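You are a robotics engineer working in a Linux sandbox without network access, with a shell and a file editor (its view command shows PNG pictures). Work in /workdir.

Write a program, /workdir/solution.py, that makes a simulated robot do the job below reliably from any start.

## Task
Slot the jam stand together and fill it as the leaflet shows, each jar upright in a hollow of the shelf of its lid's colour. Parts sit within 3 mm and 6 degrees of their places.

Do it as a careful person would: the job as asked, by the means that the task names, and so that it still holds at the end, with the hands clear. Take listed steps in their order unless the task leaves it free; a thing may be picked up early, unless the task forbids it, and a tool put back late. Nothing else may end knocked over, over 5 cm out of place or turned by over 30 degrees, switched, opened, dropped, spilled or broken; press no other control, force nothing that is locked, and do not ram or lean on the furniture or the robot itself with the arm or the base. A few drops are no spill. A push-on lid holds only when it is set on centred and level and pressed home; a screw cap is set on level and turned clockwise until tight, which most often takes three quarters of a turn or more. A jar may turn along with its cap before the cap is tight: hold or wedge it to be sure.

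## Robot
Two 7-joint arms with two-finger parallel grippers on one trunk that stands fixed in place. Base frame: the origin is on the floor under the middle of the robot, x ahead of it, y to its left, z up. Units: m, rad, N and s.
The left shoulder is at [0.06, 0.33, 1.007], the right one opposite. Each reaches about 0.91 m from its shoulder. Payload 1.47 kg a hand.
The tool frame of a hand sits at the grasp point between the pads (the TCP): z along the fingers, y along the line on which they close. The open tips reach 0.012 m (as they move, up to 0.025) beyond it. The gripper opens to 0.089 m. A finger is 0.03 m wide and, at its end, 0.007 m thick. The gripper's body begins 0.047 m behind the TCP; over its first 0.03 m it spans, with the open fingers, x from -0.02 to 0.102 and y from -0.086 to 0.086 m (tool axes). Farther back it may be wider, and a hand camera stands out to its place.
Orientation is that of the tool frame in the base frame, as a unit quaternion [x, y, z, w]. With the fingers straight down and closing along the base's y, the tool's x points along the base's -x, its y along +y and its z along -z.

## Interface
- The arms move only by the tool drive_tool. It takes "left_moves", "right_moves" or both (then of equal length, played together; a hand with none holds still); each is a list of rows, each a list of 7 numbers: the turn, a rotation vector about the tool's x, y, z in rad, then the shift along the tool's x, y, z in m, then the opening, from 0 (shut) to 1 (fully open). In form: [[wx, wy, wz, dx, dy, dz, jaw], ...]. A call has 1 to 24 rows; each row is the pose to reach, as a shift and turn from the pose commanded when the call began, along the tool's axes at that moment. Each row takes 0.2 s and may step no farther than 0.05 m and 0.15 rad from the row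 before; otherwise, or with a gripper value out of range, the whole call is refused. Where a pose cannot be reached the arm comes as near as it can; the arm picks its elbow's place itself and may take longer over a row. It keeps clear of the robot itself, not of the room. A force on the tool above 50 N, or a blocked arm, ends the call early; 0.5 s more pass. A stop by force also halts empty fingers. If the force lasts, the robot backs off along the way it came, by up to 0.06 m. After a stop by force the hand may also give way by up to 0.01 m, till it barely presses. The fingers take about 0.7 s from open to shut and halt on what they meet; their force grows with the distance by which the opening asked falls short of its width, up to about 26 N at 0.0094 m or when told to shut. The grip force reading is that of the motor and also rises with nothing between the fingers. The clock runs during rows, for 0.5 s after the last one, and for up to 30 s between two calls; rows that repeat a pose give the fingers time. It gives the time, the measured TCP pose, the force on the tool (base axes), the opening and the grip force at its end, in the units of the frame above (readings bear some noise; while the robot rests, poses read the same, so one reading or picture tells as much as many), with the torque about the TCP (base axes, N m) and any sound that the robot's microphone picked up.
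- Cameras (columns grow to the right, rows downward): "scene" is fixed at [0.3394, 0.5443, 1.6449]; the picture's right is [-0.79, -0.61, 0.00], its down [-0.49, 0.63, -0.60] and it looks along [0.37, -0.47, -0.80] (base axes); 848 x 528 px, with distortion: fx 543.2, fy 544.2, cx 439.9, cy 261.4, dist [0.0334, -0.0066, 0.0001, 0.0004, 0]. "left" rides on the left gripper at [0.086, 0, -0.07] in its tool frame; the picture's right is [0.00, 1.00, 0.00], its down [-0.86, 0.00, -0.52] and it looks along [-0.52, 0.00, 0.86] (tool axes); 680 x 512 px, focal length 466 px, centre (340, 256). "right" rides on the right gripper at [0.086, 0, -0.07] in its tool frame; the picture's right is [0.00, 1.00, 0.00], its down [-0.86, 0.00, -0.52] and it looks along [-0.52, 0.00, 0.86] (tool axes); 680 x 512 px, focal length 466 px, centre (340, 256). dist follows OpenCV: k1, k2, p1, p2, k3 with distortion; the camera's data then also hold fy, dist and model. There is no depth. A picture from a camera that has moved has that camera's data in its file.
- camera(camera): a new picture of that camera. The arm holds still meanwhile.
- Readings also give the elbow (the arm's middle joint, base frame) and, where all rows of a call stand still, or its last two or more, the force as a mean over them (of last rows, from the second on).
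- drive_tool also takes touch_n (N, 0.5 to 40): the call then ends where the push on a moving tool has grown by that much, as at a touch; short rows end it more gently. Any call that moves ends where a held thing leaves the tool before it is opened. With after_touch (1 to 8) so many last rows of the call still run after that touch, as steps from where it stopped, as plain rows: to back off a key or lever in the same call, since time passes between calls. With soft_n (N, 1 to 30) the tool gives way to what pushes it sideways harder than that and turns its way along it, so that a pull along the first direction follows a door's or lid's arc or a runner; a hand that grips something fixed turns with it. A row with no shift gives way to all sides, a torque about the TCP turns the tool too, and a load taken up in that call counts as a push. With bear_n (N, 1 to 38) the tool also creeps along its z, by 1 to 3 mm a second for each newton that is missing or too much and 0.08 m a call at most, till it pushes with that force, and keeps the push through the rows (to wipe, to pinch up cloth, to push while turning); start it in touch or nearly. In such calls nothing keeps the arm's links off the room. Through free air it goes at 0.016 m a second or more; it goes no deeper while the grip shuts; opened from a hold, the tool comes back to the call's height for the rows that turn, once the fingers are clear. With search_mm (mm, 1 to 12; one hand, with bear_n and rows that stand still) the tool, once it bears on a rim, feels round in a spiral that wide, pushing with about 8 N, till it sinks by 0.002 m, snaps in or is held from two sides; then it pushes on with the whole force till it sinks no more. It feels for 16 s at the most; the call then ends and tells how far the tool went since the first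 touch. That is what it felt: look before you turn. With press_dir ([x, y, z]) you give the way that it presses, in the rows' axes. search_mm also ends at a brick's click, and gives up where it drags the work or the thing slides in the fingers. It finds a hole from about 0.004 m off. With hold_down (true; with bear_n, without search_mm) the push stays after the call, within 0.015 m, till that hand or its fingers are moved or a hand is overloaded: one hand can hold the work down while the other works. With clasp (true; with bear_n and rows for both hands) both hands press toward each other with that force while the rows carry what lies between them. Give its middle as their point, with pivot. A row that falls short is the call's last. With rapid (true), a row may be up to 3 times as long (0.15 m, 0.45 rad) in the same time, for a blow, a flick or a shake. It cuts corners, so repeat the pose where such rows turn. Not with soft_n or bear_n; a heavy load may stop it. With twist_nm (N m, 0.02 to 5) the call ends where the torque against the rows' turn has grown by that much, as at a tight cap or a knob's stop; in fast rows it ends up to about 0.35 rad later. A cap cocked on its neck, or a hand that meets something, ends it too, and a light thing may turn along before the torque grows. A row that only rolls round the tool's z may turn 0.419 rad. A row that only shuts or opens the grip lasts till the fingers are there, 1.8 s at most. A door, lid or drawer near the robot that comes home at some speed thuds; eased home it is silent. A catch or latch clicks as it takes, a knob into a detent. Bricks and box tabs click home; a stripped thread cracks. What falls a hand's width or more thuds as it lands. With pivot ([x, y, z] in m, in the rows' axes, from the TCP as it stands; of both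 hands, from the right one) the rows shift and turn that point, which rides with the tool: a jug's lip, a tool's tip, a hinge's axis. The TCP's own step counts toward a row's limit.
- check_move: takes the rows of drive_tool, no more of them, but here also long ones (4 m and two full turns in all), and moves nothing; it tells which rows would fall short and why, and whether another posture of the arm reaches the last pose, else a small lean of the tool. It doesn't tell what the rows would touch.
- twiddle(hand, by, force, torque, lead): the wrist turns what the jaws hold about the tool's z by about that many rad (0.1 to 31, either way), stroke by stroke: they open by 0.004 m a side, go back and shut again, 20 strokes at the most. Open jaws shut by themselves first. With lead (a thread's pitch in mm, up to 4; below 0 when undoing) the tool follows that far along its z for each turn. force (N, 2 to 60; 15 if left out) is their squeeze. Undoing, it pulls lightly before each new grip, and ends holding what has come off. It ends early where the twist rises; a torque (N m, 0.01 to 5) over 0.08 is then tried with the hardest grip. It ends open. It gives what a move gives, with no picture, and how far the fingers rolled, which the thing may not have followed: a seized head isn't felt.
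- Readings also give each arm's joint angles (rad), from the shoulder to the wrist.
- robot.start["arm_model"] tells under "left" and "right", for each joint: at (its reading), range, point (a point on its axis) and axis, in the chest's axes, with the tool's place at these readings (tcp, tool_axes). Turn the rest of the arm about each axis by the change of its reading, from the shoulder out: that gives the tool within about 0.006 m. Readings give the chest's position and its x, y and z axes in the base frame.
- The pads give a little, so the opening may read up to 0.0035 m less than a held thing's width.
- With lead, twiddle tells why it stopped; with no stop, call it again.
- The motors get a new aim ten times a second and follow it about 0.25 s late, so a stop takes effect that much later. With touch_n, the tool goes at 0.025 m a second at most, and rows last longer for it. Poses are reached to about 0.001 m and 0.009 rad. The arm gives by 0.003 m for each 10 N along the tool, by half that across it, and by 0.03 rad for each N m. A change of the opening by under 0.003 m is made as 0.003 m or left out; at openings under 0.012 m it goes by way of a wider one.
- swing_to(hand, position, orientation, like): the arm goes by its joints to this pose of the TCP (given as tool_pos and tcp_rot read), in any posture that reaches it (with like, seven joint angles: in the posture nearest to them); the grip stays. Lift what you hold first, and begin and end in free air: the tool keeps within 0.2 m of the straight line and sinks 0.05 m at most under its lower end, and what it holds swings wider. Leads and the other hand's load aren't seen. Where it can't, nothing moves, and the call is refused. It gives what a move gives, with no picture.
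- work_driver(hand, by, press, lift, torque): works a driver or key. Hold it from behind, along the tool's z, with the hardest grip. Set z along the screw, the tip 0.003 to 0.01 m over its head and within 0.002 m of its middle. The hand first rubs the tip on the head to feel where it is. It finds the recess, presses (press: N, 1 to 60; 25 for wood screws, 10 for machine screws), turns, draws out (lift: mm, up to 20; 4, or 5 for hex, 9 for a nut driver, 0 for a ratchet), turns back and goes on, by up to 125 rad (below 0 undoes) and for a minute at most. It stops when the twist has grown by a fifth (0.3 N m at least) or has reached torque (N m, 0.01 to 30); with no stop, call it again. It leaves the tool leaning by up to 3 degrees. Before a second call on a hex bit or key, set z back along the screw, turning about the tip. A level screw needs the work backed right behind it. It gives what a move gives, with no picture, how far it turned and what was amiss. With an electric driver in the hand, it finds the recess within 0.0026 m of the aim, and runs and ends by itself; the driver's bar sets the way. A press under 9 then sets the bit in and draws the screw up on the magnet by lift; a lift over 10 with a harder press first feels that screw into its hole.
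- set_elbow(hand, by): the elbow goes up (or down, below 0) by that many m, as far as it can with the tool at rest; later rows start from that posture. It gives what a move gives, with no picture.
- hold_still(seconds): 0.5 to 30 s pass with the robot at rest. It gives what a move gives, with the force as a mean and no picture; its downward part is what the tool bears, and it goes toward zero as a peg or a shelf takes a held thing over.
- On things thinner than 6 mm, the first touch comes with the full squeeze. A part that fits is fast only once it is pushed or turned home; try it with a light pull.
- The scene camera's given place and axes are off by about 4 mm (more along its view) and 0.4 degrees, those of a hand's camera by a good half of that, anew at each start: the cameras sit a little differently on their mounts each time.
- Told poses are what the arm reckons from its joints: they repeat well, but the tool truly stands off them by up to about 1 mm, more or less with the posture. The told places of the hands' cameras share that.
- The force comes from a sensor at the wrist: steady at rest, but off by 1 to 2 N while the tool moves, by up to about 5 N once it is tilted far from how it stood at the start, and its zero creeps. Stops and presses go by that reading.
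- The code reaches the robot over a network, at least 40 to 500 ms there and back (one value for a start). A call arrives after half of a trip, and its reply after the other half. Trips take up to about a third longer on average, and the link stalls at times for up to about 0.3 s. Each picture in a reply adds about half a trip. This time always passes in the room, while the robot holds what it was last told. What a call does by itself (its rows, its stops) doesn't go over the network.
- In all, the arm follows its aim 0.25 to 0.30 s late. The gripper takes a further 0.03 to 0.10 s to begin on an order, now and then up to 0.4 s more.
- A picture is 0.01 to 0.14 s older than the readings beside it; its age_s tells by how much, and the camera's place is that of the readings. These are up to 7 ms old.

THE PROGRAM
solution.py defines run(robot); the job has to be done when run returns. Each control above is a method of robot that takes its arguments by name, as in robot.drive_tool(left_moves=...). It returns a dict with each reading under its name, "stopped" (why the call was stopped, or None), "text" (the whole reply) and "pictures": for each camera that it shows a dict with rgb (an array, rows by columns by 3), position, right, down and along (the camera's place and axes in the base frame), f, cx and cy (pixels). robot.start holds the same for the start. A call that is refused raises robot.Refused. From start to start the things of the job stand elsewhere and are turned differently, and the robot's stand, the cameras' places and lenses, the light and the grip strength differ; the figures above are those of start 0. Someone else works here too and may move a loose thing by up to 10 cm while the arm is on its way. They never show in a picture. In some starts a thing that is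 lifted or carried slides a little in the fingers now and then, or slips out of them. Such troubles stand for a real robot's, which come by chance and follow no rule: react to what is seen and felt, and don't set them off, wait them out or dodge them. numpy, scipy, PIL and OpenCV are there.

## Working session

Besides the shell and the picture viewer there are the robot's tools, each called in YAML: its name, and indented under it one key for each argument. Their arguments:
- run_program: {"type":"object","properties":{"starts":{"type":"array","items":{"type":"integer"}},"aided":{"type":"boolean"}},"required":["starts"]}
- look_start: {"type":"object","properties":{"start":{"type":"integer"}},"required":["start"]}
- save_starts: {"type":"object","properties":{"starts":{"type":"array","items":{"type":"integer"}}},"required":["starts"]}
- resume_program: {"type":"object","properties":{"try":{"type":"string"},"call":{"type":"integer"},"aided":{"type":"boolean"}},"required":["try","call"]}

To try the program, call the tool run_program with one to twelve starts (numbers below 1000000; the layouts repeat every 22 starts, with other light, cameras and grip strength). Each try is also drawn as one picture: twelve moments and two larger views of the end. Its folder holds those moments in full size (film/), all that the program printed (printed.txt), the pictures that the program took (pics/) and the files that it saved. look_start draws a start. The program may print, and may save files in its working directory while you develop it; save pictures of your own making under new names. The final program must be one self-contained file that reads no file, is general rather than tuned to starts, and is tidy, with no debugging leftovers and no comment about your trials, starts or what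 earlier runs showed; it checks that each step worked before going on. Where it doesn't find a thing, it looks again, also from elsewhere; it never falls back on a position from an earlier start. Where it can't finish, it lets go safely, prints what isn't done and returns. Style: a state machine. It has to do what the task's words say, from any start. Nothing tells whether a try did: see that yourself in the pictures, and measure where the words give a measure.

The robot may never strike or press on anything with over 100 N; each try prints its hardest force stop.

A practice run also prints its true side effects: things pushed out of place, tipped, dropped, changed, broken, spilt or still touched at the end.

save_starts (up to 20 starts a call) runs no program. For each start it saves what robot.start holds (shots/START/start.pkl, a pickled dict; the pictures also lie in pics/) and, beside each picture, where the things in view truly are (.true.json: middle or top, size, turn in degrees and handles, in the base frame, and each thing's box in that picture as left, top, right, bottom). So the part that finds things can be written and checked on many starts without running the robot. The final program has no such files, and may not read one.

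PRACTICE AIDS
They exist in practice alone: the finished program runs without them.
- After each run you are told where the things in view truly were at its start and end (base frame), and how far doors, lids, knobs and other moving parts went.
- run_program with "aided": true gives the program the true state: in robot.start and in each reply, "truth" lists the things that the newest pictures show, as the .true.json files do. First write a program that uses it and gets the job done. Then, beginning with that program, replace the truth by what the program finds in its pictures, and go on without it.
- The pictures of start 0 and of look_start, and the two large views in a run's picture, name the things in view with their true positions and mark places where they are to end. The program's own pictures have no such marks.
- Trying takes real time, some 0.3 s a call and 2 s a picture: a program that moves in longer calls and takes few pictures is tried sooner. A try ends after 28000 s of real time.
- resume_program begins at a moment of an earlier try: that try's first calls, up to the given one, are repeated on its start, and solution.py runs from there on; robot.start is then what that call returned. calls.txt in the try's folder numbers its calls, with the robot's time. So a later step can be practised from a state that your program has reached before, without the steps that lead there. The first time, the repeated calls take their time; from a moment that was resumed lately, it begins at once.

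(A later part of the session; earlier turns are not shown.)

```bash
cd /workdir && cat src/g_job.py
```

```text
# ---------------------------------------------------------------- choosing the next transfer

@dataclass
class Transfer:
    """One part's way to a seat or, without one, to a berth or to the other hand's `onward` transfer."""
    cost: float
    part: Part
    seat: Seat
    arm: Arm
    grasp: Grasp
    start: np.ndarray
    end: np.ndarray
    onward: "Transfer" = None
    in_hand: np.ndarray = None
    setbacks: int = 0


class Planner:
    def __init__(self, world, arms):
        self.world, self.arms = world, arms
        self.penalties = Counter()

    def holds(self, part, T):
        """(effort, way round) for each arm and grasp that can hold the part where it lies at T."""
        obstacles = self.world.solids(part)
        ways = {(arm, grasp): easiest(arm.kinematics, part.shape, T, grasp, obstacles)
                for arm in self.arms for grasp in GRASPS[part.shape]}
        return {key: way for key, way in ways.items() if way[0] < np.inf}

    def link(self, part, seat, picks, places):
        """The easiest transfer by a hold that is common to both ends, or None."""
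        return cheapest(Transfer(self.price(key, picks) + places[key][0], part, seat, *key, start, places[key][1])
                        for key, (_, start) in picks.items() if key in places)

    def price(self, key, holds):
        return key[1].cost + self.penalties[key] + holds[key][0]

    def stopovers(self, part, places):
        """The holds at each free berth, with the cost of going on from there added to their efforts."""
        world = self.world
        for berth in world.berths:
            if berth.shape is part.shape and part.shape.boxes.at(berth.pose).clearance(world.solids(part)) > 2 * MM:
                holds = self.holds(part, berth.pose)
                rest = self.link(part, None, holds, places)
                if rest:
                    yield {key: (effort + rest.cost + 0.5, T) for key, (effort, T) in holds.items()}

    def pass_on(self, part, picks, ends):
        """The easiest transfer in which one hand passes the part to the other for one of the ends, or None."""
        place = np.clip(self.world.foot.pose[:2, 3], (0.45, -0.12), (0.55, 0.12))
        gives = [Transfer(self.price(key, picks), part, None, *key, picks[key][1], None) for key in picks]
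        takes = [Transfer(self.price(key, holds), part, seat, *key, None, holds[key][1])
                 for seat, holds in ends for key in holds]
        pairs = [(give, take) for give in gives for take in takes if give.arm is not take.arm
                 and not (give.grasp.in_hollow or take.grasp.in_hollow)]

        def meetings():
            for give, take in sorted(pairs, key=lambda pair: pair[0].cost + pair[1].cost)[:1500]:
                for way in ways_round(np.eye(4), min(SYMMETRY[part.shape], 4)):
                    if leave_room((give.grasp, take.grasp), way):
                        strain, T = meeting((give.arm.kinematics, take.arm.kinematics),
                                            (give.grasp.tool, way @ take.grasp.tool), place)
                        if T is not None:
                            yield replace(give, cost=give.cost + take.cost + strain + 1.5, end=T,
                                          onward=replace(take, start=T @ way))

        return cheapest(itertools.islice(meetings(), 12))

    def way_to(self, seat, part, picks, places):
        """The first leg of a part's easiest way: straight, by way of a berth, or through the other hand."""
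        ends = [(seat, places), *((None, holds) for holds in self.stopovers(part, places))]
        best = cheapest(self.link(part, end, picks, holds) for end, holds in ends)
        return best if best and best.cost < 4 else cheapest([best, self.pass_on(part, picks, ends)])

    def transfer_of(self, parts, seats):
        """The easiest transfer of one of the parts toward the hardest of the seats, or None."""
        picks = {part: self.holds(part, part.pose) for part in parts}
        options = []
        for seat in seats if parts else ():
            places = self.holds(parts[0], self.world.goal(seat))
            best = cheapest(self.link(part, seat, picks[part], places) for part in parts)
            if not best or best.cost > 2:
                best = cheapest(self.way_to(seat, part, picks[part], places) for part in parts)
            options.append(best)
        return max(filter(None, options), key=lambda transfer: transfer.cost, default=None)

    def next_transfer(self):
        """A transfer for the leaflet's next step; a fallen part goes before the others."""
        seats, parts = self.world.next_step()
        strays = [part for part in parts if np.dot(gap(part.pose, resting(part.shape, part.pose)), (1, 0.1)) > 8 * MM]
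        return self.transfer_of(strays, seats) or self.transfer_of([p for p in parts if p not in strays], seats)


def cheapest(transfers):
    return min(filter(None, transfers), key=lambda transfer: transfer.cost, default=None)


# ---------------------------------------------------------------- the job

class State(Enum):
    SURVEY = auto()
    SEEK = auto()
    PLAN = auto()
    APPROACH = auto()
    GRASP = auto()
    HAND_OVER = auto()
    CARRY = auto()
    SEAT = auto()
    RELEASE = auto()
    CHECK = auto()
    INSPECT = auto()
    PRESS = auto()
    RECOVER = auto()
    FINISH = auto()
    END = auto()


STATIONS = [("right", [(0.50, -0.42), (0.70, -0.15)]), ("left", [(0.50, 0.30), (0.72, 0.15)]),
            ("left", [(0.66, 0.42), (0.40, 0.10)]), ("right", [(0.40, -0.20), (0.62, -0.55)])]
VANTAGES = sorted(itertools.product(*2 * [np.arange(-5, 6) * 0.04], (0, 0.04, 0.08)),
                  key=lambda offset: np.linalg.norm(offset) + offset[2])
SIDE_VIEWS = np.array([(-0.03, -0.18, 0.31), (-0.17, 0, 0.31), (-0.03, 0.18, 0.31)])
TIPS_CLEAR = {SIDE: 0.06, SHELF: 0.022, JAR: 0.042}
HELD_DOUBT = {SIDE: spread(0.1, 0.1, 0.3, 0.2), SHELF: spread(0.6, 0.6, 0.7, 0.7), JAR: spread(0.25, 0.25, 0.5, 0.4)}
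PASSED_DOUBT = spread(1, 1, 2, 2)
SLIDING = np.diag([1.5 * DEG, 6 * DEG, 0.3 * DEG, 4 * MM, 0.3 * MM, 4 * MM])
PROBES = np.vstack([[0, 0], [0, 0], polygon(0, 0, 1.0, 4), polygon(0, 0, 1.8, 6)]) * MM
HOME_PUSHES = {SIDE: [(8, 0.8 * MM), (14, 2.5 * MM)], SHELF: [(8, 0.8 * MM), (13, 1.4 * MM)], JAR: [(6, 2.2 * MM)]}
MOST_SETBACKS = 10
MOST_PUSHES = 3
LONGEST_PUSH = 4 * MM


class Job:
    """The state machine: each state is a method that returns the next one, or raises a Setback."""

    def __init__(self, robot):
        self.arms = {hand: Arm(robot, hand) for hand in ("left", "right")}
        self.arm = self.arms["right"]
        self.world = World()
        self.planner = Planner(self.world, self.arms.values())
        self.transfer = None
        self.places = []
        self.inspected = False
        self.setbacks, self.pushed = Counter(), Counter()

    def run(self):
        state = State.SURVEY
        while state is not State.END:
            try:
                state = getattr(self, state.name.lower())()
            except Setback as trouble:
                print(f"{state.name}: {trouble}")
                state = State.RECOVER if self.may_try_again() else State.FINISH

    def may_try_again(self, weight=1):
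        progress = len(self.world.stand())
        self.setbacks[progress] += weight
        return self.setbacks[progress] < MOST_SETBACKS

    # -- moving about and looking

    def body(self, arm):
        """The hand with its load, in the tool's frame, and all that they must keep clear of."""
        load = [part for part in self.world.parts if part.held and arm is self.transfer.arm]
        boxes = [part.shape.boxes.at(self.transfer.in_hand) for part in load]
        return Boxes.join([gripper_boxes(max(arm.opening, arm.width)), *boxes]), self.world.solids(*load)

    def travel(self, arm, goal):
        """Take a hand and its load to a pose, once the other arm is out of the way."""
        for other in self.arms.values():
            if other is not arm and goal is not arm.rest and other.distance(other.rest) > 0.03:
                self.travel(other, other.rest)
        self.arm = arm
        high = max(arm.aim[2, 3], goal[2, 3]) > SWING_HEIGHT + 0.02
        if arm.grip is None and (high or arm.twisted() and arm.distance(goal) > 0.12):
            arm.swing_over(goal)
        room = 0.015 if arm.grip is None else 0.022
        try:
            arm.drive(route(arm.kinematics, arm.aim, goal, *self.body(arm), room))
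        except FellShort:
            arm.turn_over(goal)
            arm.drive(route(arm.kinematics, arm.aim, goal, *self.body(arm), room))

    def look_down(self, arm, target, offsets, headings=(0.0,)):
        views = []
        for offset, heading in itertools.product(offsets, headings):
            tool = viewpoint(arm.kinematics, np.array(target), offset, heading, self.world.backdrop())
            if tool is not None:
                arm.opening = FULL_OPENING
                self.travel(arm, tool)
                views.append(arm.look())
        return views

    def look_round(self, target):
        """Close pictures of a place from three sides, by the nearer arm."""
        arm = min(self.arms.values(), key=lambda arm: np.linalg.norm(target - arm.kinematics.shoulder))
        return self.look_down(arm, target, SIDE_VIEWS @ self.world.outward().T)

    def look_at(self, arm, near, *groups):
        """A picture from the pose nearest to `near` from which each group of parts can be measured in all directions."""
        body, obstacles = self.body(arm)
        obstacles = Boxes.join([obstacles, self.world.backdrop()])
        near = arm.kinematics.within_reach(near)
        best, firmest = near, 0
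        for tool in (moved(near, offset) for offset in VANTAGES):
            if arm.kinematics.best(tool) and body.at(tool).clearance(obstacles) > 0.015:
                self.follow(tool)
                firm = min(self.world.firmness(arm.outlook(tool), group) for group in groups)
                if firm > firmest + 3:
                    best, firmest = tool, firm
                if firmest > 20:
                    break
        self.travel(arm, best)
        arm.settle()
        self.follow(arm.pose)
        return arm.look()

    def follow(self, tool):
        if self.transfer and self.transfer.part.held:
            self.transfer.part.pose = tool @ self.transfer.in_hand

    def calibrate_camera(self, arm, views):
        """Correct a camera's mount by its pictures of the flat parts."""
        marks = [part for part in self.world.parts if part.shape in (FOOT, SHELF)]
        for part in marks:
            part.pose = resting(part.shape, part.pose)
        for _ in range(2):
            fits = [(view, part, refit([view], part.shape, part.pose, spread(1, 5, 10, 10), self.world.solids(part)))
                    for view in views for part in marks]
            sightings = [(view, part, seen) for view, part, seen in fits if seen.support > 0.76 and seen.count > 120]
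            if len({view for view, _, _ in sightings}) < 3:
                return
            arm.mount, arm.calibrated = calibrate(sightings), True
            for view, part, seen in sightings:
                part.pose = resting(part.shape, view.told @ arm.mount @ inverse(view.camera) @ seen.pose)
            for view in views:
                view.mount = arm.mount

    def start_seeking(self):
        """List the places to search: where a part was lost or its like lie, then farther and farther off."""
        world = self.world
        leads = sorted(world.lost[::-1] + world.parts, key=lambda part: not world.lacks(part.shape))
        first, *known = (part.pose[:2, 3] for part in leads)
        self.places = []
        for place in [first, *sorted(known, key=lambda xy: np.linalg.norm(xy - first)), *polygon(*first, 0.25, 6)]:
            place = np.append(np.clip(place, *WORK_AREA + [[0.1], [-0.1]]), TABLE_Z + 0.03)
            if all(np.linalg.norm(place - other) > 0.14 for other in self.places):
                self.places.append(place)
        return State.SEEK

    # -- finding the parts

    def survey(self):
        """Look over the table with each hand's camera, calibrate it, and find the parts."""
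        world = self.world
        for hand, places in STATIONS:
            arm = self.arms[hand]
            if arm.calibrated:
                continue
            views = [view for place in places for view in self.look_down(arm, (*place, TABLE_Z), [0.53 * UP])]
            for view in views:
                world.discover_resting([view], WORK_AREA, (FOOT, SHELF), spread(0.3, 2, 4, 5))
            marks = [part.pose[:3, 3] for part in world.parts if part.shape in (FOOT, SHELF)]
            if marks:
                nearest = min(marks, key=lambda mark: np.linalg.norm(mark - arm.kinematics.shoulder))
                views += self.look_down(arm, nearest, [0.33 * UP], (-1.3, 0.0, 1.3))
                self.calibrate_camera(arm, views)
            if arm.calibrated:
                world.discover_resting(views, WORK_AREA)
        require(all(arm.calibrated for arm in self.arms.values()), "too little is seen to calibrate the cameras")
        return self.start_seeking() if world.missing() else State.PLAN

    def seek(self):
        """Look closely at one place for the parts that are missing, however they lie."""
        world, place = self.world, self.places.pop(0)
        views = self.look_round(place)
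        if views:
            self.take_stock(views, place)
        return State.SEEK if world.missing() and self.places else State.PLAN

    def take_stock(self, views, place):
        """What is lost is sought first, as it may hide others; then whatever else turns out to be gone."""
        world, area = self.world, around(place, 0.2)
        world.register(views)
        world.discover_anyhow(views, area)
        lost = world.missing()
        world.review(views, place)
        if world.missing() != lost:
            world.discover_anyhow(views, area)
        world.fill_seats()

    def plan(self):
        world = self.world
        self.transfer = None
        if not world.foot:
            return State.FINISH
        world.berths = world.berths or [copy.copy(part) for part in world.parts]
        if not self.inspected and (world.complete() or self.faults()):
            return State.INSPECT
        if world.complete():
            return State.FINISH
        self.transfer = self.planner.next_transfer()
        if self.transfer:
            return State.APPROACH if self.transfer.seat or self.may_try_again() else State.FINISH
        for part in world.next_step()[1]:
            world.forget(part)
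        return self.start_seeking() if self.may_try_again(4) else State.FINISH

    # -- taking a part

    def grasp_pose(self, off=0.0):
        move = self.transfer
        move.part.pose = nearest_way(move.part.shape, move.part.pose, move.start)
        tool = move.part.pose @ move.grasp.tool
        return moved(tool, off * way_out(tool))

    def approach(self):
        """Measure the part from above it, and once more with the fingers just over it."""
        arm, part = self.transfer.arm, self.transfer.part
        arm.opening = self.transfer.grasp.opening
        view = self.look_at(arm, self.grasp_pose(0.11), [part])
        require(self.world.sees(view, part, spread(0.1, 1, 3, 0.4)), f"the {part} is not where it was")
        require(colour_of([view], part.shape, part.pose) in (part.colour, None), f"this is no {part}")
        self.travel(arm, arm.kinematics.within_reach(self.grasp_pose(TIPS_CLEAR[part.shape])))
        require(self.world.sees(arm.look(), part, spread(0.05, 0.1, 0.5, 0.2)), f"the {part} is not where it was")
        return State.GRASP

    def grasp(self):
        move = self.transfer
        arm, part, grasp = move.arm, move.part, move.grasp
        tool = self.grasp_pose()
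        advance = (tip_reach(grasp.width) - tip_reach(grasp.opening)) * -tool[2, 2]
        arm.drive([self.grasp_pose(0.02), self.grasp_pose(-advance - 3 * MM) if grasp.in_hollow else tool], touch_n=3)
        require(arm.pose[2, 3] - tool[2, 3] < 2 * MM, f"the fingers met something above the {part}")
        if grasp.in_hollow:
            arm.shift((advance + 0.8 * MM) * UP)
        require(arm.close_on(grasp), f"the fingers did not close on the {part}")
        self.world.sees(arm.look(), part, spread(0.05, 0.2, 0.7, 0.2))
        move.start, move.in_hand, part.held = part.pose, inverse(arm.pose) @ part.pose, True
        arm.shift(0.02 * UP, pace=0.005)
        return State.HAND_OVER if move.onward else State.CARRY

    def hand_over(self):
        """Turn a fallen part the right way up by passing it to the other hand."""
        give, take = self.transfer, self.transfer.onward
        part, idle = give.part, take
        give.arm.rise(SWING_HEIGHT - give.arm.aim[2, 3])
        require(give.arm.holding(), "the part left the fingers")
        try:
            take.arm.set_opening(take.grasp.opening)
            give.arm.turn_over(give.end @ inverse(give.in_hand))
            take.arm.turn_over(backed(take.start @ take.grasp.tool, STAND_BACK))
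            part.pose = nearest_way(part.shape, give.arm.pose @ give.in_hand, take.start)
            for back in (0.07, 0.0):
                view = take.arm.look()
                view.screens = Boxes.join([view.screens, gripper_boxes(give.arm.width).grown(3 * MM).at(give.arm.pose)])
                require(give.arm.holding() and self.world.sees(view, part, PASSED_DOUBT, starts=30),
                        f"the {part} is not seen in the fingers")
                take.arm.drive([backed(part.pose @ take.grasp.tool, back)], touch_n=5)
            require(take.arm.distance(part.pose @ take.grasp.tool) < 4 * MM and take.arm.close_on(take.grasp),
                    f"the other hand got no hold of the {part}")
            take.start, take.in_hand = take.end, inverse(take.arm.pose) @ part.pose
            self.transfer, self.arm, idle = take, take.arm, give
        finally:
            idle.arm.set_opening(idle.grasp.opening)
            idle.arm.drive([backed(idle.arm.aim, STAND_BACK)], pace=0.015)
            idle.arm.turn_over(idle.arm.rest)
            self.arm.turn_over(self.transfer.start @ self.transfer.grasp.tool)
        return State.CARRY

    # -- putting it in

    def check_load(self, view):
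        """Measure how the part sits in the fingers, where it may have slid."""
        move = self.transfer
        arm, part = move.arm, move.part
        self.follow(arm.pose)
        slid, cover = adjoint(moved(arm.pose, -part.pose[:3, 3])) @ SLIDING, self.world.cover(part)
        seen = refit([view], part.shape, part.pose, HELD_DOUBT[part.shape], cover)
        seen = bettered(seen, (refit([view], part.shape, moved(part.pose, -drop * MM * UP), slid, cover,
                                     reaches=(14, 8, 5, 3, 2, 2)) for drop in (0, 3, 6, 10, 15, 20, 25, 30)))
        require(seen.support > SURE[part.shape], f"the {part} is not seen in the fingers")
        part.pose, move.in_hand = seen.pose, inverse(arm.pose) @ seen.pose

    def seat_pose(self, off=0.0):
        """The tool's pose with the part home, or above that; there a shelf keeps off the step behind it."""
        move = self.transfer
        shift = off * UP
        if move.seat:
            move.end = nearest_way(move.part.shape, self.world.goal(move.seat), move.end)
            if off and move.part.shape is SHELF:
                shift -= 5 * MM * self.world.foot.pose[:3, 1]
        return moved(move.end @ inverse(move.in_hand), shift)

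    def carry(self):
        """Bring the part over its place, and measure both there with the same camera."""
        move, world = self.transfer, self.world
        view = self.look_at(move.arm, self.seat_pose(0.06), world.stand() if move.seat else [move.part])
        self.check_load(view)
        if move.seat:
            require(world.locate_stand([view]), "the stand is not where it was")
            for bearer in world.bearers(move.seat):
                world.sees(view, bearer.part, spread(0.05, 0.1, 0.4, 0.2))
        self.travel(move.arm, self.seat_pose(DEPTH[move.part.shape] + 12 * MM))
        return State.SEAT

    def seat(self):
        """Lower the part lightly till it goes in, feeling round where it meets the rim, then push it home."""
        move = self.transfer
        arm, depth = move.arm, DEPTH[move.part.shape]

        def lower(force, slack):
            if arm.pose[2, 3] - home[2, 3] > slack:
                arm.drive([moved(home, -20 * MM * UP)], pace=3 * MM, touch_n=force)
            return arm.pose[2, 3] - home[2, 3] <= slack

        for probe in PROBES:
            arm.drive([self.seat_pose(depth + 4 * MM)], touch_n=3)
            self.check_load(arm.look())
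            home = moved(self.seat_pose(), (*probe, 0))
            arm.drive([moved(home, (depth + 3 * MM) * UP)], pace=3 * MM)
            if lower(3, depth - 3 * MM) or lower(5, depth - 3 * MM):
                break
            arm.drive([moved(home, (depth + 4 * MM) * UP)])
        else:
            raise Setback(f"the {move.part} does not go in")
        for force, slack in HOME_PUSHES[move.part.shape]:
            lower(force, slack)
        return State.RELEASE

    def release(self):
        move = self.transfer
        arm, part = move.arm, move.part
        part.pose, part.held, self.inspected = move.end, False, False
        arm.set_opening(move.grasp.opening)
        arm.shift(0.02 * way_out(arm.aim), pace=0.007)
        arm.rise(0.09)
        return State.CHECK

    def check(self):
        move, world = self.transfer, self.world
        view = self.look_at(move.arm, move.arm.aim, [move.part], world.stand() if move.seat else [move.part])
        require(not move.seat or world.locate_stand([view]), "the stand is not where it was")
        require(world.sees(view, move.part, spread(0.5, 0.5, 1, 1)), f"the {move.part} is not where it was put")
        world.fill_seats()
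        require(not move.seat or move.seat.part, f"the {move.part} does not sit in its place")
        self.planner.penalties.clear()
        if move.part.shape is not JAR or world.complete():
            self.pushed.clear()
        return State.INSPECT if move.seat and move.seat.shape is SHELF else State.PLAN

    # -- truing up

    def faults(self):
        return [fault for fault in self.world.faults() if self.pushed[fault[1:]] < MOST_PUSHES]

    def inspect(self):
        """Measure the stand and each part in it from three sides."""
        world = self.world
        middle = apply(world.foot.pose, 0.06 * UP)
        lost = world.missing()
        self.take_stock(self.look_round(middle), middle)
        if world.missing() - lost:
            return self.start_seeking() if self.may_try_again() else State.FINISH
        self.inspected = True
        return State.PRESS if self.faults() else State.PLAN

    def press(self):
        """Push the spot that is farthest off toward its place with the shut fingers."""
        world = self.world
        distance, seat, push = max(self.faults(), key=lambda fault: fault[0])
        self.pushed[seat, push] += 1
        obstacles = world.solids(seat.part) if seat.shape is SHELF else world.solids()
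        ways = [(effort(arm.kinematics, seat.part.pose @ tool, 0.0, obstacles) + tool[2, 2], arm, tool)
                for arm in self.arms.values() for tool in push.tools]
        cost, arm, tool = min(ways, key=lambda way: way[0])
        if cost == np.inf:
            return State.PRESS if self.faults() else State.PLAN
        arm.opening = 0.0
        view = self.look_at(arm, moved(seat.part.pose @ tool, 0.08 * UP), world.stand())
        require(world.locate_stand([view]), "the stand is not where it was")
        ready, way = seat.part.pose @ tool, seat.part.pose[:3, :3] @ push.way
        self.travel(arm, moved(ready, 0.025 * UP))
        arm.drive([ready], touch_n=3)
        require(arm.pose[2, 3] - ready[2, 3] < 2 * MM, f"the fingers met something above the {seat.part}")
        arm.push((PUSH_GAP + min(distance, LONGEST_PUSH) + push.beyond) * way, push.force)
        arm.drive([ready], pace=5 * MM)
        arm.rise(0.08)
        return State.INSPECT

    # -- setbacks and the end

    def withdraw(self):
        """Set down whatever the hand still has, and lift it clear."""
        arm = self.arm
        arm.set_opening(arm.opening)
        if arm.width > arm.opening + 4 * MM:
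            arm.shift((TABLE_Z - arm.aim[2, 3]) * UP, touch_n=3)
            arm.set_opening(min(arm.width + 12 * MM, FULL_OPENING))
        for part in self.world.parts:
            part.held = False
        arm.rise(min(0.08, SWING_HEIGHT - arm.aim[2, 3]))

    def recover(self):
        """With the part still in hand, try once more and then take it back; else go and look for it."""
        move, arm = self.transfer, self.arm
        self.inspected = False
        if move:
            move.setbacks += 1
            self.planner.penalties[move.arm, move.grasp] += 0.4
            self.follow(move.arm.pose)
            if arm.holding() and move.setbacks < 4:
                if move.setbacks > 1:
                    move.seat, move.onward, move.end = None, None, move.start
                return State.HAND_OVER if move.onward else State.CARRY
        self.withdraw()
        self.transfer = None
        if move:
            self.world.forget(move.part)
            return self.start_seeking()
        if not all(arm.calibrated for arm in self.arms.values()):
            return State.SURVEY
        return State.SEEK if self.places and self.world.missing() else State.PLAN

    def finish(self):
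        try:
            self.withdraw()
            for arm in self.arms.values():
                if arm.distance(arm.rest) > 0.03:
                    self.travel(arm, arm.rest)
        except Setback as trouble:
            print(f"Not done: the hands could not be parked, as {trouble}.")
        empty = [str(Part(seat.shape, seat.colour, None)) for seat in self.world.seats if seat.part is None]
        askew = {str(seat.part) for distance, seat, _ in self.world.faults() if distance > 3 * MM}
        if empty:
            print("Not done: still to be put in:", ", ".join(empty))
        if askew:
            print("Not done: more than 3 mm off:", ", ".join(askew))
        if not empty and not askew:
            print("The stand is built and filled.")
        return State.END


def run(robot):
    Job(robot).run()
```

```bash
cd /workdir && sed -n 1,182p src/c_vision.py; sed -n 1,35p src/f_world.py; sed -n 155,230p src/f_world.py; cat vt.py; cat tmp/h2.py
```

```text
# ---------------------------------------------------------------- pictures and edge fitting

class View:
    """One picture with its camera; `mount` corrects the told camera pose."""

    def __init__(self, picture, mount=np.eye(4), screens=NOTHING):
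        u, _, vt = np.linalg.svd(np.array([picture[k] for k in ("right", "down", "along")]).T)
        self.told = pose(picture["position"], u @ vt)
        self.mount = mount
        self.screens = screens
        self.focal = np.array([picture["f"], picture.get("fy", picture["f"])])
        self.middle = np.array([picture["cx"], picture["cy"]]) - 0.5
        self.radial = picture.get("dist", (0.0, 0.0))[:2]
        self.rgb = np.asarray(picture["rgb"], np.float32)
        self.image = np.log(cv2.GaussianBlur(self.rgb, (0, 0), 0.7) + 30)

    @property
    def camera(self):
        return self.told @ self.mount

    @property
    def eye(self):
        return self.camera[:3, 3]

    def project(self, points):
        local = apply(inverse(self.camera), points)
        flat = np.where(local[..., 2:] > 0.01, local[..., :2] / np.maximum(local[..., 2:], 0.01), 2.0)
        r2 = np.minimum((flat ** 2).sum(-1, keepdims=True), 1.5)
        return self.middle + self.focal * flat * (1 + self.radial[0] * r2 + self.radial[1] * r2 ** 2)

    def holds(self, pixels, border=4):
        return ((pixels > border) & (pixels < np.array(self.rgb.shape[1::-1]) - 1 - border)).all(-1)

    def shows(self, points, others=NOTHING):
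        seen = self.holds(self.project(points))
        seen[seen] = ~Boxes.join([self.screens, others]).hide(self.eye, points[seen])
        return seen

    def sample(self, pixels):
        grid = pixels.reshape(len(pixels), -1, 2).astype(np.float32)
        values = cv2.remap(self.image, grid, None, cv2.INTER_LINEAR, borderMode=cv2.BORDER_REPLICATE)
        return values.reshape(*pixels.shape[:-1], 3)


def visible_edges(view, shape, T, others):
    """The edges that stand out in the picture: outlines, and creases between two broad faces."""
    edges = shape.edges.at(T)
    sight = view.eye - edges.point
    distance = np.linalg.norm(sight, axis=1, keepdims=True)
    breadth = np.einsum("nki,ni->nk", edges.normals, sight) * edges.widths * view.focal[0] / distance ** 2
    mirroring = shape.glossy & (breadth.max(1) > 1.4) & (breadth.max(1) < 5)
    keep = (breadth.prod(1) < 0) & ~mirroring | (breadth.min(1) > 5)
    keep &= abs((edges.along * sight / distance).sum(1)) < 0.95
    keep[keep] = view.shows(edges.point[keep], others if shape.convex else Boxes.join([others, shape.boxes.at(T)]))
    return shape.edges.only(keep)


def seek_edges(view, edges, reach):
    """For each edge point: the nearest strong edge in the picture, its normal and its strength."""
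    pixels = view.project(edges.point)
    along = view.project(edges.point + edges.along * MM) - pixels
    along /= np.linalg.norm(along, axis=1, keepdims=True)
    normal = np.c_[along[:, 1], -along[:, 0]]
    steps = np.arange(-2 * reach - 3, 2 * reach + 4) / 2
    grid = (pixels[:, None, None] + steps[:, None, None] * normal[:, None, None]
            + np.arange(-2, 3)[:, None] * along[:, None, None])
    profile = np.exp(view.sample(grid)).mean(2)
    rise = (profile[:, 2:] - profile[:, :-2]) / profile.mean((1, 2), keepdims=True)
    slope = np.linalg.norm(rise, axis=2) * (rise.sum(2) * edges.tone[:, None] >= 0)
    before, here, after = slope[:, :-2], slope[:, 1:-1], slope[:, 2:]
    peak = here * ((here >= before) & (here > after))
    best = np.argmax(peak * np.exp(-(steps[2:-2] / reach) ** 2), 1)
    before, here, after, peak = (a[np.arange(len(best)), best] for a in (before, here, after, peak))
    offset = steps[2:-2][best] + np.clip(0.25 * (after - before) / (2 * here - before - after + 1e-9), -0.3, 0.3)
    return pixels + offset[:, None] * normal, normal, peak ** 2 / (peak ** 2 + 0.04 ** 2)


def spread(tilt, yaw, across, up):
    """Expected errors of a pose as six twists in the base's axes, from degrees and millimetres."""
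    return np.diag([tilt * DEG, tilt * DEG, yaw * DEG, across * MM, across * MM, up * MM])


def leverage(view, edges):
    """For each edge point, the level direction in which a shift of the part would show there."""
    across = np.cross(edges.along, edges.point - view.eye)
    return across[:, :2] / np.linalg.norm(across, axis=1, keepdims=True)


def firmness(view, shape, T, others):
    """How many visible edge points hold a shape in the level direction in which the fewest do."""
    pulls = leverage(view, visible_edges(view, shape, T, others).at(T))
    return np.linalg.eigvalsh(pulls.T @ pulls)[0]


@dataclass
class Fit:
    """A measured pose, the share of its `count` edge points that agree, and the weight of its twists."""
    pose: np.ndarray
    support: float = 0.0
    count: int = 0
    information: np.ndarray = None

    @property
    def evidence(self):
        return self.support * self.count / (self.count + 10)

    @property
    def proof(self):
        """How many more points agree than would by chance."""
        return (self.support - 0.5) * self.count


def fit(views, shape, guess, doubt, others=NOTHING, reaches=(8, 5, 3, 2, 2), draw=np.zeros(6)):
    """Lay a shape's edges on the pictures, beginning `draw` times the expected errors off the guess."""
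    doubt = adjoint(pose(axes=guess[:3, :3].T)) @ doubt
    prior = np.linalg.inv(doubt @ doubt.T)
    T = guess @ from_twist(doubt @ draw)
    for reach in reaches:
        seen = [(view, visible_edges(view, shape, T, others)) for view in views]
        seen = [(view, edges) for view, edges in seen if len(edges.point) >= 12]
        if not seen:
            return Fit(guess)
        found, normal, strength = map(np.concatenate, zip(*(seek_edges(v, edges.at(T), reach) for v, edges in seen)))

        def misfit(P):
            return ((np.concatenate([v.project(apply(P, edges.point)) for v, edges in seen]) - found) * normal).sum(1)

        error = misfit(T)
        J = np.array([misfit(T @ from_twist(step)) - error for step in np.eye(6) * 1e-5]).T / 1e-5
        for scale in (0.7, 0.45, 0.3, 0.3):
            weight = strength / (1 + (error / (scale * reach + 0.3)) ** 2) ** 2
            information = J.T @ (weight[:, None] * J)
            pull = J.T @ (weight * error) + prior @ twist_of(inverse(guess) @ T)
            T = T @ from_twist(-np.linalg.solve(information + prior, pull))
            error = misfit(T)
    zoom = np.concatenate([v.focal[0] / np.linalg.norm(edges.at(T).point - v.eye, axis=1) for v, edges in seen])
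    agree = strength * (abs(error) < np.maximum(1.2, 0.25 * MM * zoom))
    pulls = (np.concatenate([leverage(v, edges.at(T)) for v, edges in seen]) @ polygon(0, 0, 1, 36).T) ** 2
    weakest = ((agree @ pulls + 2) / (pulls.sum(0) + 2)).min()
    return Fit(T, min(agree.mean(), weakest + 0.15), len(found), information)


def bettered(best, others):
    """A fit or, as long as it fails to take hold, whichever of the others is clearly better."""
    while best.count and best.support <= 0.78 and (other := next(others, None)):
        if other.support > best.support + 0.08:
            best = other
    return best


def refit(views, shape, guess, doubt, others, starts=12, reaches=(8, 5, 3, 2, 2)):
    """A fit that starts again from round the guess where it fails to take hold."""
    draws = np.random.default_rng(0).normal(size=(starts, 6))
    return bettered(fit(views, shape, guess, doubt, others, reaches),
                    (fit(views, shape, guess, doubt, others, reaches, draw) for draw in draws))


MOUNT_SPREAD = np.array([0.005, 0.005, 0.005, 3 * MM, 3 * MM, 5 * MM])
ARM_SPREAD = np.array([0.0006, 0.0006, 0.0006, 0.3 * MM, 0.3 * MM, 0.3 * MM])


def calibrate(sightings):
    """The mount that brings one camera's sightings (view, part, fit) of level parts into agreement."""
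    views = list(dict.fromkeys(view for view, _, _ in sightings))
    parts = list(dict.fromkeys(part for _, part, _ in sightings))
    spread = np.r_[MOUNT_SPREAD, np.tile(ARM_SPREAD, len(views)), np.ones(3 * len(parts))]
    normal, pull = np.diag(spread ** -2), np.zeros(len(spread))
    for view, part, seen in sightings:
        in_camera = inverse(view.camera) @ seen.pose
        v, p = 6 + 6 * views.index(view), 6 + 6 * len(views) + 3 * parts.index(part)
        J = np.zeros((6, len(spread)))
        J[:, :6] = J[:, v:v + 6] = adjoint(inverse(in_camera))
        J[2:5, p:p + 3] = -np.eye(3)
        normal += J.T @ seen.information @ J
        pull += J.T @ seen.information @ twist_of(inverse(view.told @ in_camera) @ part.pose)
    return from_twist(np.linalg.solve(normal, pull)[:6])


# ---------------------------------------------------------------- searching a picture



# ---------------------------------------------------------------- what is known of the table

TABLE_Z = 0.75
TABLE = Boxes.of([(100, 1500, -1200, 1200, 700, TABLE_Z / MM)])
WORK_AREA = np.array([(0.22, -0.8), (1.0, 0.65)])
KINDS = {FOOT: "foot", SIDE: "side", SHELF: "shelf", JAR: "jar"}
KIT = [(FOOT, None), *((SHELF, colour) for colour in STEP_Y), *2 * [(SIDE, None)],
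       *3 * [(JAR, colour) for colour in STEP_Y]]
REST_HEIGHT = {FOOT: 20 * MM, SIDE: 18 * MM, SHELF: 23 * MM, JAR: 47 * MM}
SURE = {FOOT: 0.72, SIDE: 0.68, SHELF: 0.68, JAR: 0.58}
PROOF = {FOOT: 60, SIDE: 65, SHELF: 75, JAR: 40}
LABEL_PROOF = 30
DEPTH = {SIDE: TAB * MM, SHELF: (STEM + CROWN) * MM, JAR: HOLLOW_DEPTH * MM}
FACES = {FOOT: [], SIDE: [(0, 90, 0), (0, -90, 0), (0, 0, 0)], SHELF: [(0, 0, 0), (180, 0, 0), (90, 0, 0)],
         JAR: [(0, 0, 0), (180, 0, 0), (90, 0, 0)]}
LOOSE_DOUBT = {FOOT: spread(0.05, 0.2, 1.5, 0.3), SIDE: spread(0.7, 0.3, 0.7, 0.7),
               SHELF: spread(0.5, 0.5, 1.5, 1), JAR: spread(0.5, 0.1, 1.5, 1)}
SWAY = np.diag([0.02 * DEG, 0.5 * DEG, 0.2 * DEG, 0.7 * MM, 0.5 * MM, 0.03 * MM])
HUES = {"red": 4, "orange": 43, "purple": 255}


@dataclass(eq=False)
class Part:
    shape: Shape
    colour: str
    pose: np.ndarray
    held: bool = False

    def __str__(self):
        return " ".join(filter(None, (self.colour, KINDS[self.shape])))


@dataclass(eq=False)
        return turn(wrap(4 * yaw_of(self.foot.pose)) / 4 * UP) if self.foot else np.eye(3)

    def backdrop(self):
        """The room beyond the foot that is left to the leaning leaflet."""
        if not self.foot:
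            return NOTHING
        beyond = pose((*self.foot.pose[:2, 3], TABLE_Z), self.outward()) @ pose((0.13, 0, 0), turn((0, 35 * DEG, 0)))
        return Boxes.of([(0, 250, -350, 350, 0, 330)]).at(beyond)

    def cover(self, part):
        """All that may hide a part's edges, or crowd them as a tab does its slot's."""
        in_slots = part.shape is SIDE and not part.held and part.pose[2, 2] > 0.98
        slots = Boxes.of([(-20, 20, -85, 85, -18, -0.5)] if in_slots else [])
        others = self.solids(part).at(pose(-MM * UP)).grown(np.array([2, 2, 0]) * MM)
        return Boxes.join([others, slots.at(part.pose)])

    def model(self, first, *others):
        """The shape that parts make together, in the frame of the first, and all that may hide it."""
        if not others:
            return first.shape, self.cover(first)
        placed = [(part.shape, inverse(first.pose) @ part.pose) for part in (first, *others)]
        edges = Edges.join(shape.edges.at(T) for shape, T in placed)
        tabs = Boxes.join(shape.boxes.at(T).grown(3 * MM) for shape, T in placed if shape in (SIDE, JAR))
        filled = (edges.tone < 0) & tabs.contain(edges.point)
        return (Shape(edges.only(~filled), Boxes.join(shape.boxes.at(T) for shape, T in placed)),
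                self.solids(first, *others))

    # -- finding and measuring

    def discover(self, views, shape, guesses, doubt, reaches=(6, 4, 3, 2)):
        """Add the missing parts of a shape that the pictures show near a guess, in a seat or where they were."""
        guesses = guesses + [self.goal(seat) for seat in self.seats if seat.shape is shape and self.is_ready(seat)]
        guesses += [part.pose for part in self.lost if part.shape is shape]

        def fitted(T):
            return fit(views, shape, T, doubt, self.cover(Part(shape, None, T)), reaches)

        fits = [seen for seen in map(fitted, guesses) if seen.support > 0.55]
        fits += [fitted(seen.pose @ SHELF_UNDERSIDE) for seen in fits if shape is SHELF]
        for seen in sorted(fits, key=lambda seen: -seen.proof):
            colour = colour_of(views, shape, seen.pose)
            free = shape.boxes.at(seen.pose).clearance(self.solids(shape is SIDE and self.foot)) > -6 * MM
            proof = seen.proof + LABEL_PROOF * shows_label(shape, seen.pose)
            if seen.support > SURE[shape] and proof > PROOF[shape] and free and (shape, colour) in self.missing():
                self.parts.append(Part(shape, colour, seen.pose))

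    def discover_resting(self, views, area, shapes=KINDS, doubt=spread(0.3, 2, 4, 0.5)):
        for shape in filter(self.lacks, shapes):
            maps = EdgeMaps(views, area, 2 * MM, 0.16, NOTHING)
            self.discover(views, shape, search(maps, shape, [resting(shape)], yaws_of(shape), 24), doubt)

    def discover_anyhow(self, views, area):
        for shape in filter(self.lacks, KINDS):
            fine = EdgeMaps(views, area, 2 * MM, 0.05 if shape is JAR else 0.16, NOTHING)
            guesses = search(fine, shape, [resting(shape)], yaws_of(shape), 24)
            maps = fine if shape is JAR else EdgeMaps(views, area, 4 * MM, 0.16, NOTHING)
            for face, tilt in itertools.product(FACES[shape], np.array([0, 10, 20, 32, 45]) * DEG):
                guesses += search(maps, shape, fallen(shape, face, tilt), yaws_of(shape, face), 16)
            self.discover(views, shape, guesses, spread(5, 3, 4, 8), (12, 12, 8, 8, 6, 4, 3, 2))

    def firmness(self, view, parts):
        shape, cover = self.model(*parts)
        return firmness(view, shape, parts[0].pose, cover)

    def measure(self, views, part, doubt, **options):
        """Refine a part's pose where the pictures show it there; returns the fit."""
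        seen = refit(views, part.shape, part.pose, doubt, self.cover(part), **options)
        if seen.support > SURE[part.shape]:
            part.pose = seen.pose
        return seen

    def sees(self, view, part, doubt, **options):
        return self.measure([view], part, doubt, **options).support > SURE[part.shape]

    def find_stand(self, view):
        """The fit of all that is built so far, where it stood or where it has been moved to."""
import sys,pickle,time
sys.path.insert(0,'/workdir')
import glob
for f in sorted(glob.glob('/workdir/src/[a-z]_*.py')): exec(open(f).read())
from shots import load,sheet
np.set_printoptions(precision=2,suppress=True,linewidth=170)
LAY=pickle.load(open('/workdir/layouts.pkl','rb'))
N10=(0,1,2,5,8,9,11,14,15,17,18,20)
def tpose(t):
    n=t['name']; c=t['centre']
    if 'foot' in n: return FOOT,level(c[0],c[1],t['foot_top_z'][1],t['yaw']*DEG)
    if 'side' in n: return SIDE,level(c[0],c[1],t['foot_top_z'][0]+0.012,t['yaw']*DEG)
    if 'shelf' in n: return SHELF,level(c[0],c[1],t['foot_top_z'][1],t['yaw']*DEG)
    if 'jam jar' in n: return JAR,level(c[0],c[1],t['foot_top_z'][1],0)
    return None,None
def draw(view,shape,T,im=None,sc=2,others=Boxes.of([]),col=(0,255,0),found=True):
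    if im is None: im=cv2.resize(view.rgb.astype(np.uint8),None,fx=sc,fy=sc,interpolation=cv2.INTER_CUBIC)
    e=visible_edges(view,shape,T,others).at(T)
    if not len(e.point): return im
    p=view.project(e.point); f,n,s=seek_edges(view,e,3)
    for a,b,w in zip(p,f,s):
        ok=np.linalg.norm(a-b)<1.2 and w>0.5
        cv2.circle(im,tuple(np.round(((a+0.5)*sc-0.5)*16).astype(int)),16,col if ok or not found else (255,0,0),-1,cv2.LINE_AA,4)
    return im
MOUNT=pose((0.0852,0,-0.0705),np.array([[0,1,0],[-0.8558,0,-0.5173],[-0.5173,0,0.8558]]).T)
def mkview(sh,mount=np.eye(4),w=0.089):
    v=View(sh[2],mount)
    if 'dist' in sh[2] or sh[0]=='scene': v.hand='scene'; return v
    tool=v.told@inverse(MOUNT)
    v.hand=min(('left','right'),key=lambda h:np.linalg.norm(np.array(sh[1][h+'_tool_pos'])-tool[:3,3]))
    w=sh[1][v.hand+'_gripper_width']; v.tool=pose(sh[1][v.hand+'_tool_pos'],Rotation.from_quat(sh[1][v.hand+'_tcp_rot']).as_matrix())
    b=Boxes.join([pad_boxes(w),hand_boxes(w)]).at(tool)
    b=Boxes(*(np.delete(a,[6,7],0) for a in vars(b).values())); b.half=b.half+0.003; v.screens=b
    return v
class Pt:
    def __init__(s,name,shape,pose): s.name,s.shape,s.pose=name,shape,pose
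GROUND=Boxes.of([(0,2e3,-2e3,2e3,700,749)]); RACK=Boxes.of([(0,2e3,-2e3,2e3,700,767.5)])
def parts_of(n): return [Pt(t['name'],*tpose(t)) for k in LAY[n] for t in LAY[n][k] if tpose(t)[0]]
def oth(parts,p): return Boxes.join([RACK if p.shape is SIDE else GROUND]+[q.shape.boxes.at(q.pose) for q in parts if q is not p])
def calibrated(n):
    s=load(f'010_start{n}'); views=[mkview(x) for x in s]; parts=parts_of(n); mounts={}
    for h in ('left','right'):
        vs=[v for v in views if v.hand==h]
        for it in range(2):
            S=[]
            for v in vs:
                for p in parts:
                    if p.shape in (FOOT,SHELF):
                        f=fit(v,p.shape,p.pose,(.02,.02,.1,.01,.01,.01),oth(parts,p),reaches=(8,5,3,2,2) if it==0 else (4,2,2))
                        if f.support>0.8 and f.count>120: S.append((v,p,f))
            m=calibrate(S)
            for v in vs: v.mount=m
        mounts[h]=m
    return s,views,parts,mounts
def loaded(n):
    M=pickle.load(open('/workdir/tmp/mounts.pkl','rb'))[n]; s=load(f'010_start{n}'); views=[mkview(x) for x in s]
    for v,x in zip(views,s): v.mount=M.get(v.hand,np.eye(4)); v.tag=x[0]
    return views,parts_of(n)
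SH={v:k for k,v in KINDS.items()}
_pc={}
def pics(run):
    if run not in _pc: _pc[run]=pickle.load(open(glob.glob(f'/workdir/runs/{run}/pics.pkl')[0],'rb'))
    return _pc[run]
def pview(run,i):
    P=pics(run)[i]; p=dict(P['pic']); p['rgb']=cv2.imdecode(p['rgb'],1)
    v=View(p) if P['cam']=='scene' else View(p,P['mount'],gripper_boxes(P['width'],camera=False).grown(2*MM).at(P['tool']))
    W=World(); W.parts=[Part(SH[k],c,T,h) for k,c,T,h in P['parts']]
    return v,W,P
def pdraw(run,i,sc=1):
    v,W,P=pview(run,i); im=cv2.resize(v.rgb.astype(np.uint8),None,fx=sc,fy=sc,interpolation=cv2.INTER_CUBIC)
    for k,g,T in P['fits']:
        c=[p for p in W.parts if p.shape is SH[k]]
        if c: im=draw(v,SH[k],T,im,sc,W.model(min(c,key=lambda p:gap(p.pose,g)[0]))[1])
    return im
import sys; sys.path.insert(0,'/workdir')
exec(open('/workdir/vt.py').read())
from types import SimpleNamespace as N
ims=[];lab=[]
for a in sys.argv[1:]:
    run,i=a.split(':'); i=int(i); run=run.replace('_','_start')
    v,W,p=pview(run,i); part=[q for q in W.parts if q.held][0]; guess=p['fits'][0][1]
    old=refit([v],part.shape,guess,HELD_DOUBT[part.shape],W.cover(part))
    J=Job.__new__(Job); J.world=W; J.transfer=N(arm=N(pose=p['tool']),part=part,in_hand=inverse(p['tool'])@guess)
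    try: J.check_load(v)
    except Setback as e: print(e)
    t=min(p['truth'],key=lambda t:np.linalg.norm(t['centre']-part.pose[:3,3]))
    mid=(0,0,.0465) if part.shape is SIDE else (0,0,-.005)
    tl=lambda T:f'{apply(T,mid)*1e3} tilt {np.degrees(np.arccos(T[2,2])):.1f}'
    print(a,'truth',t['centre'],t['tilt'],'| old',f'{old.support:.2f}',tl(old.pose),'| new',tl(part.pose))
    ims+=[draw(v,part.shape,old.pose,None,1,W.cover(part)),draw(v,part.shape,part.pose,None,1,W.cover(part))]; lab+=[a+' old','new']
sheet([im[:,170:510] for im in ims],6,'/workdir/tmp/a.png',1,lab)
```

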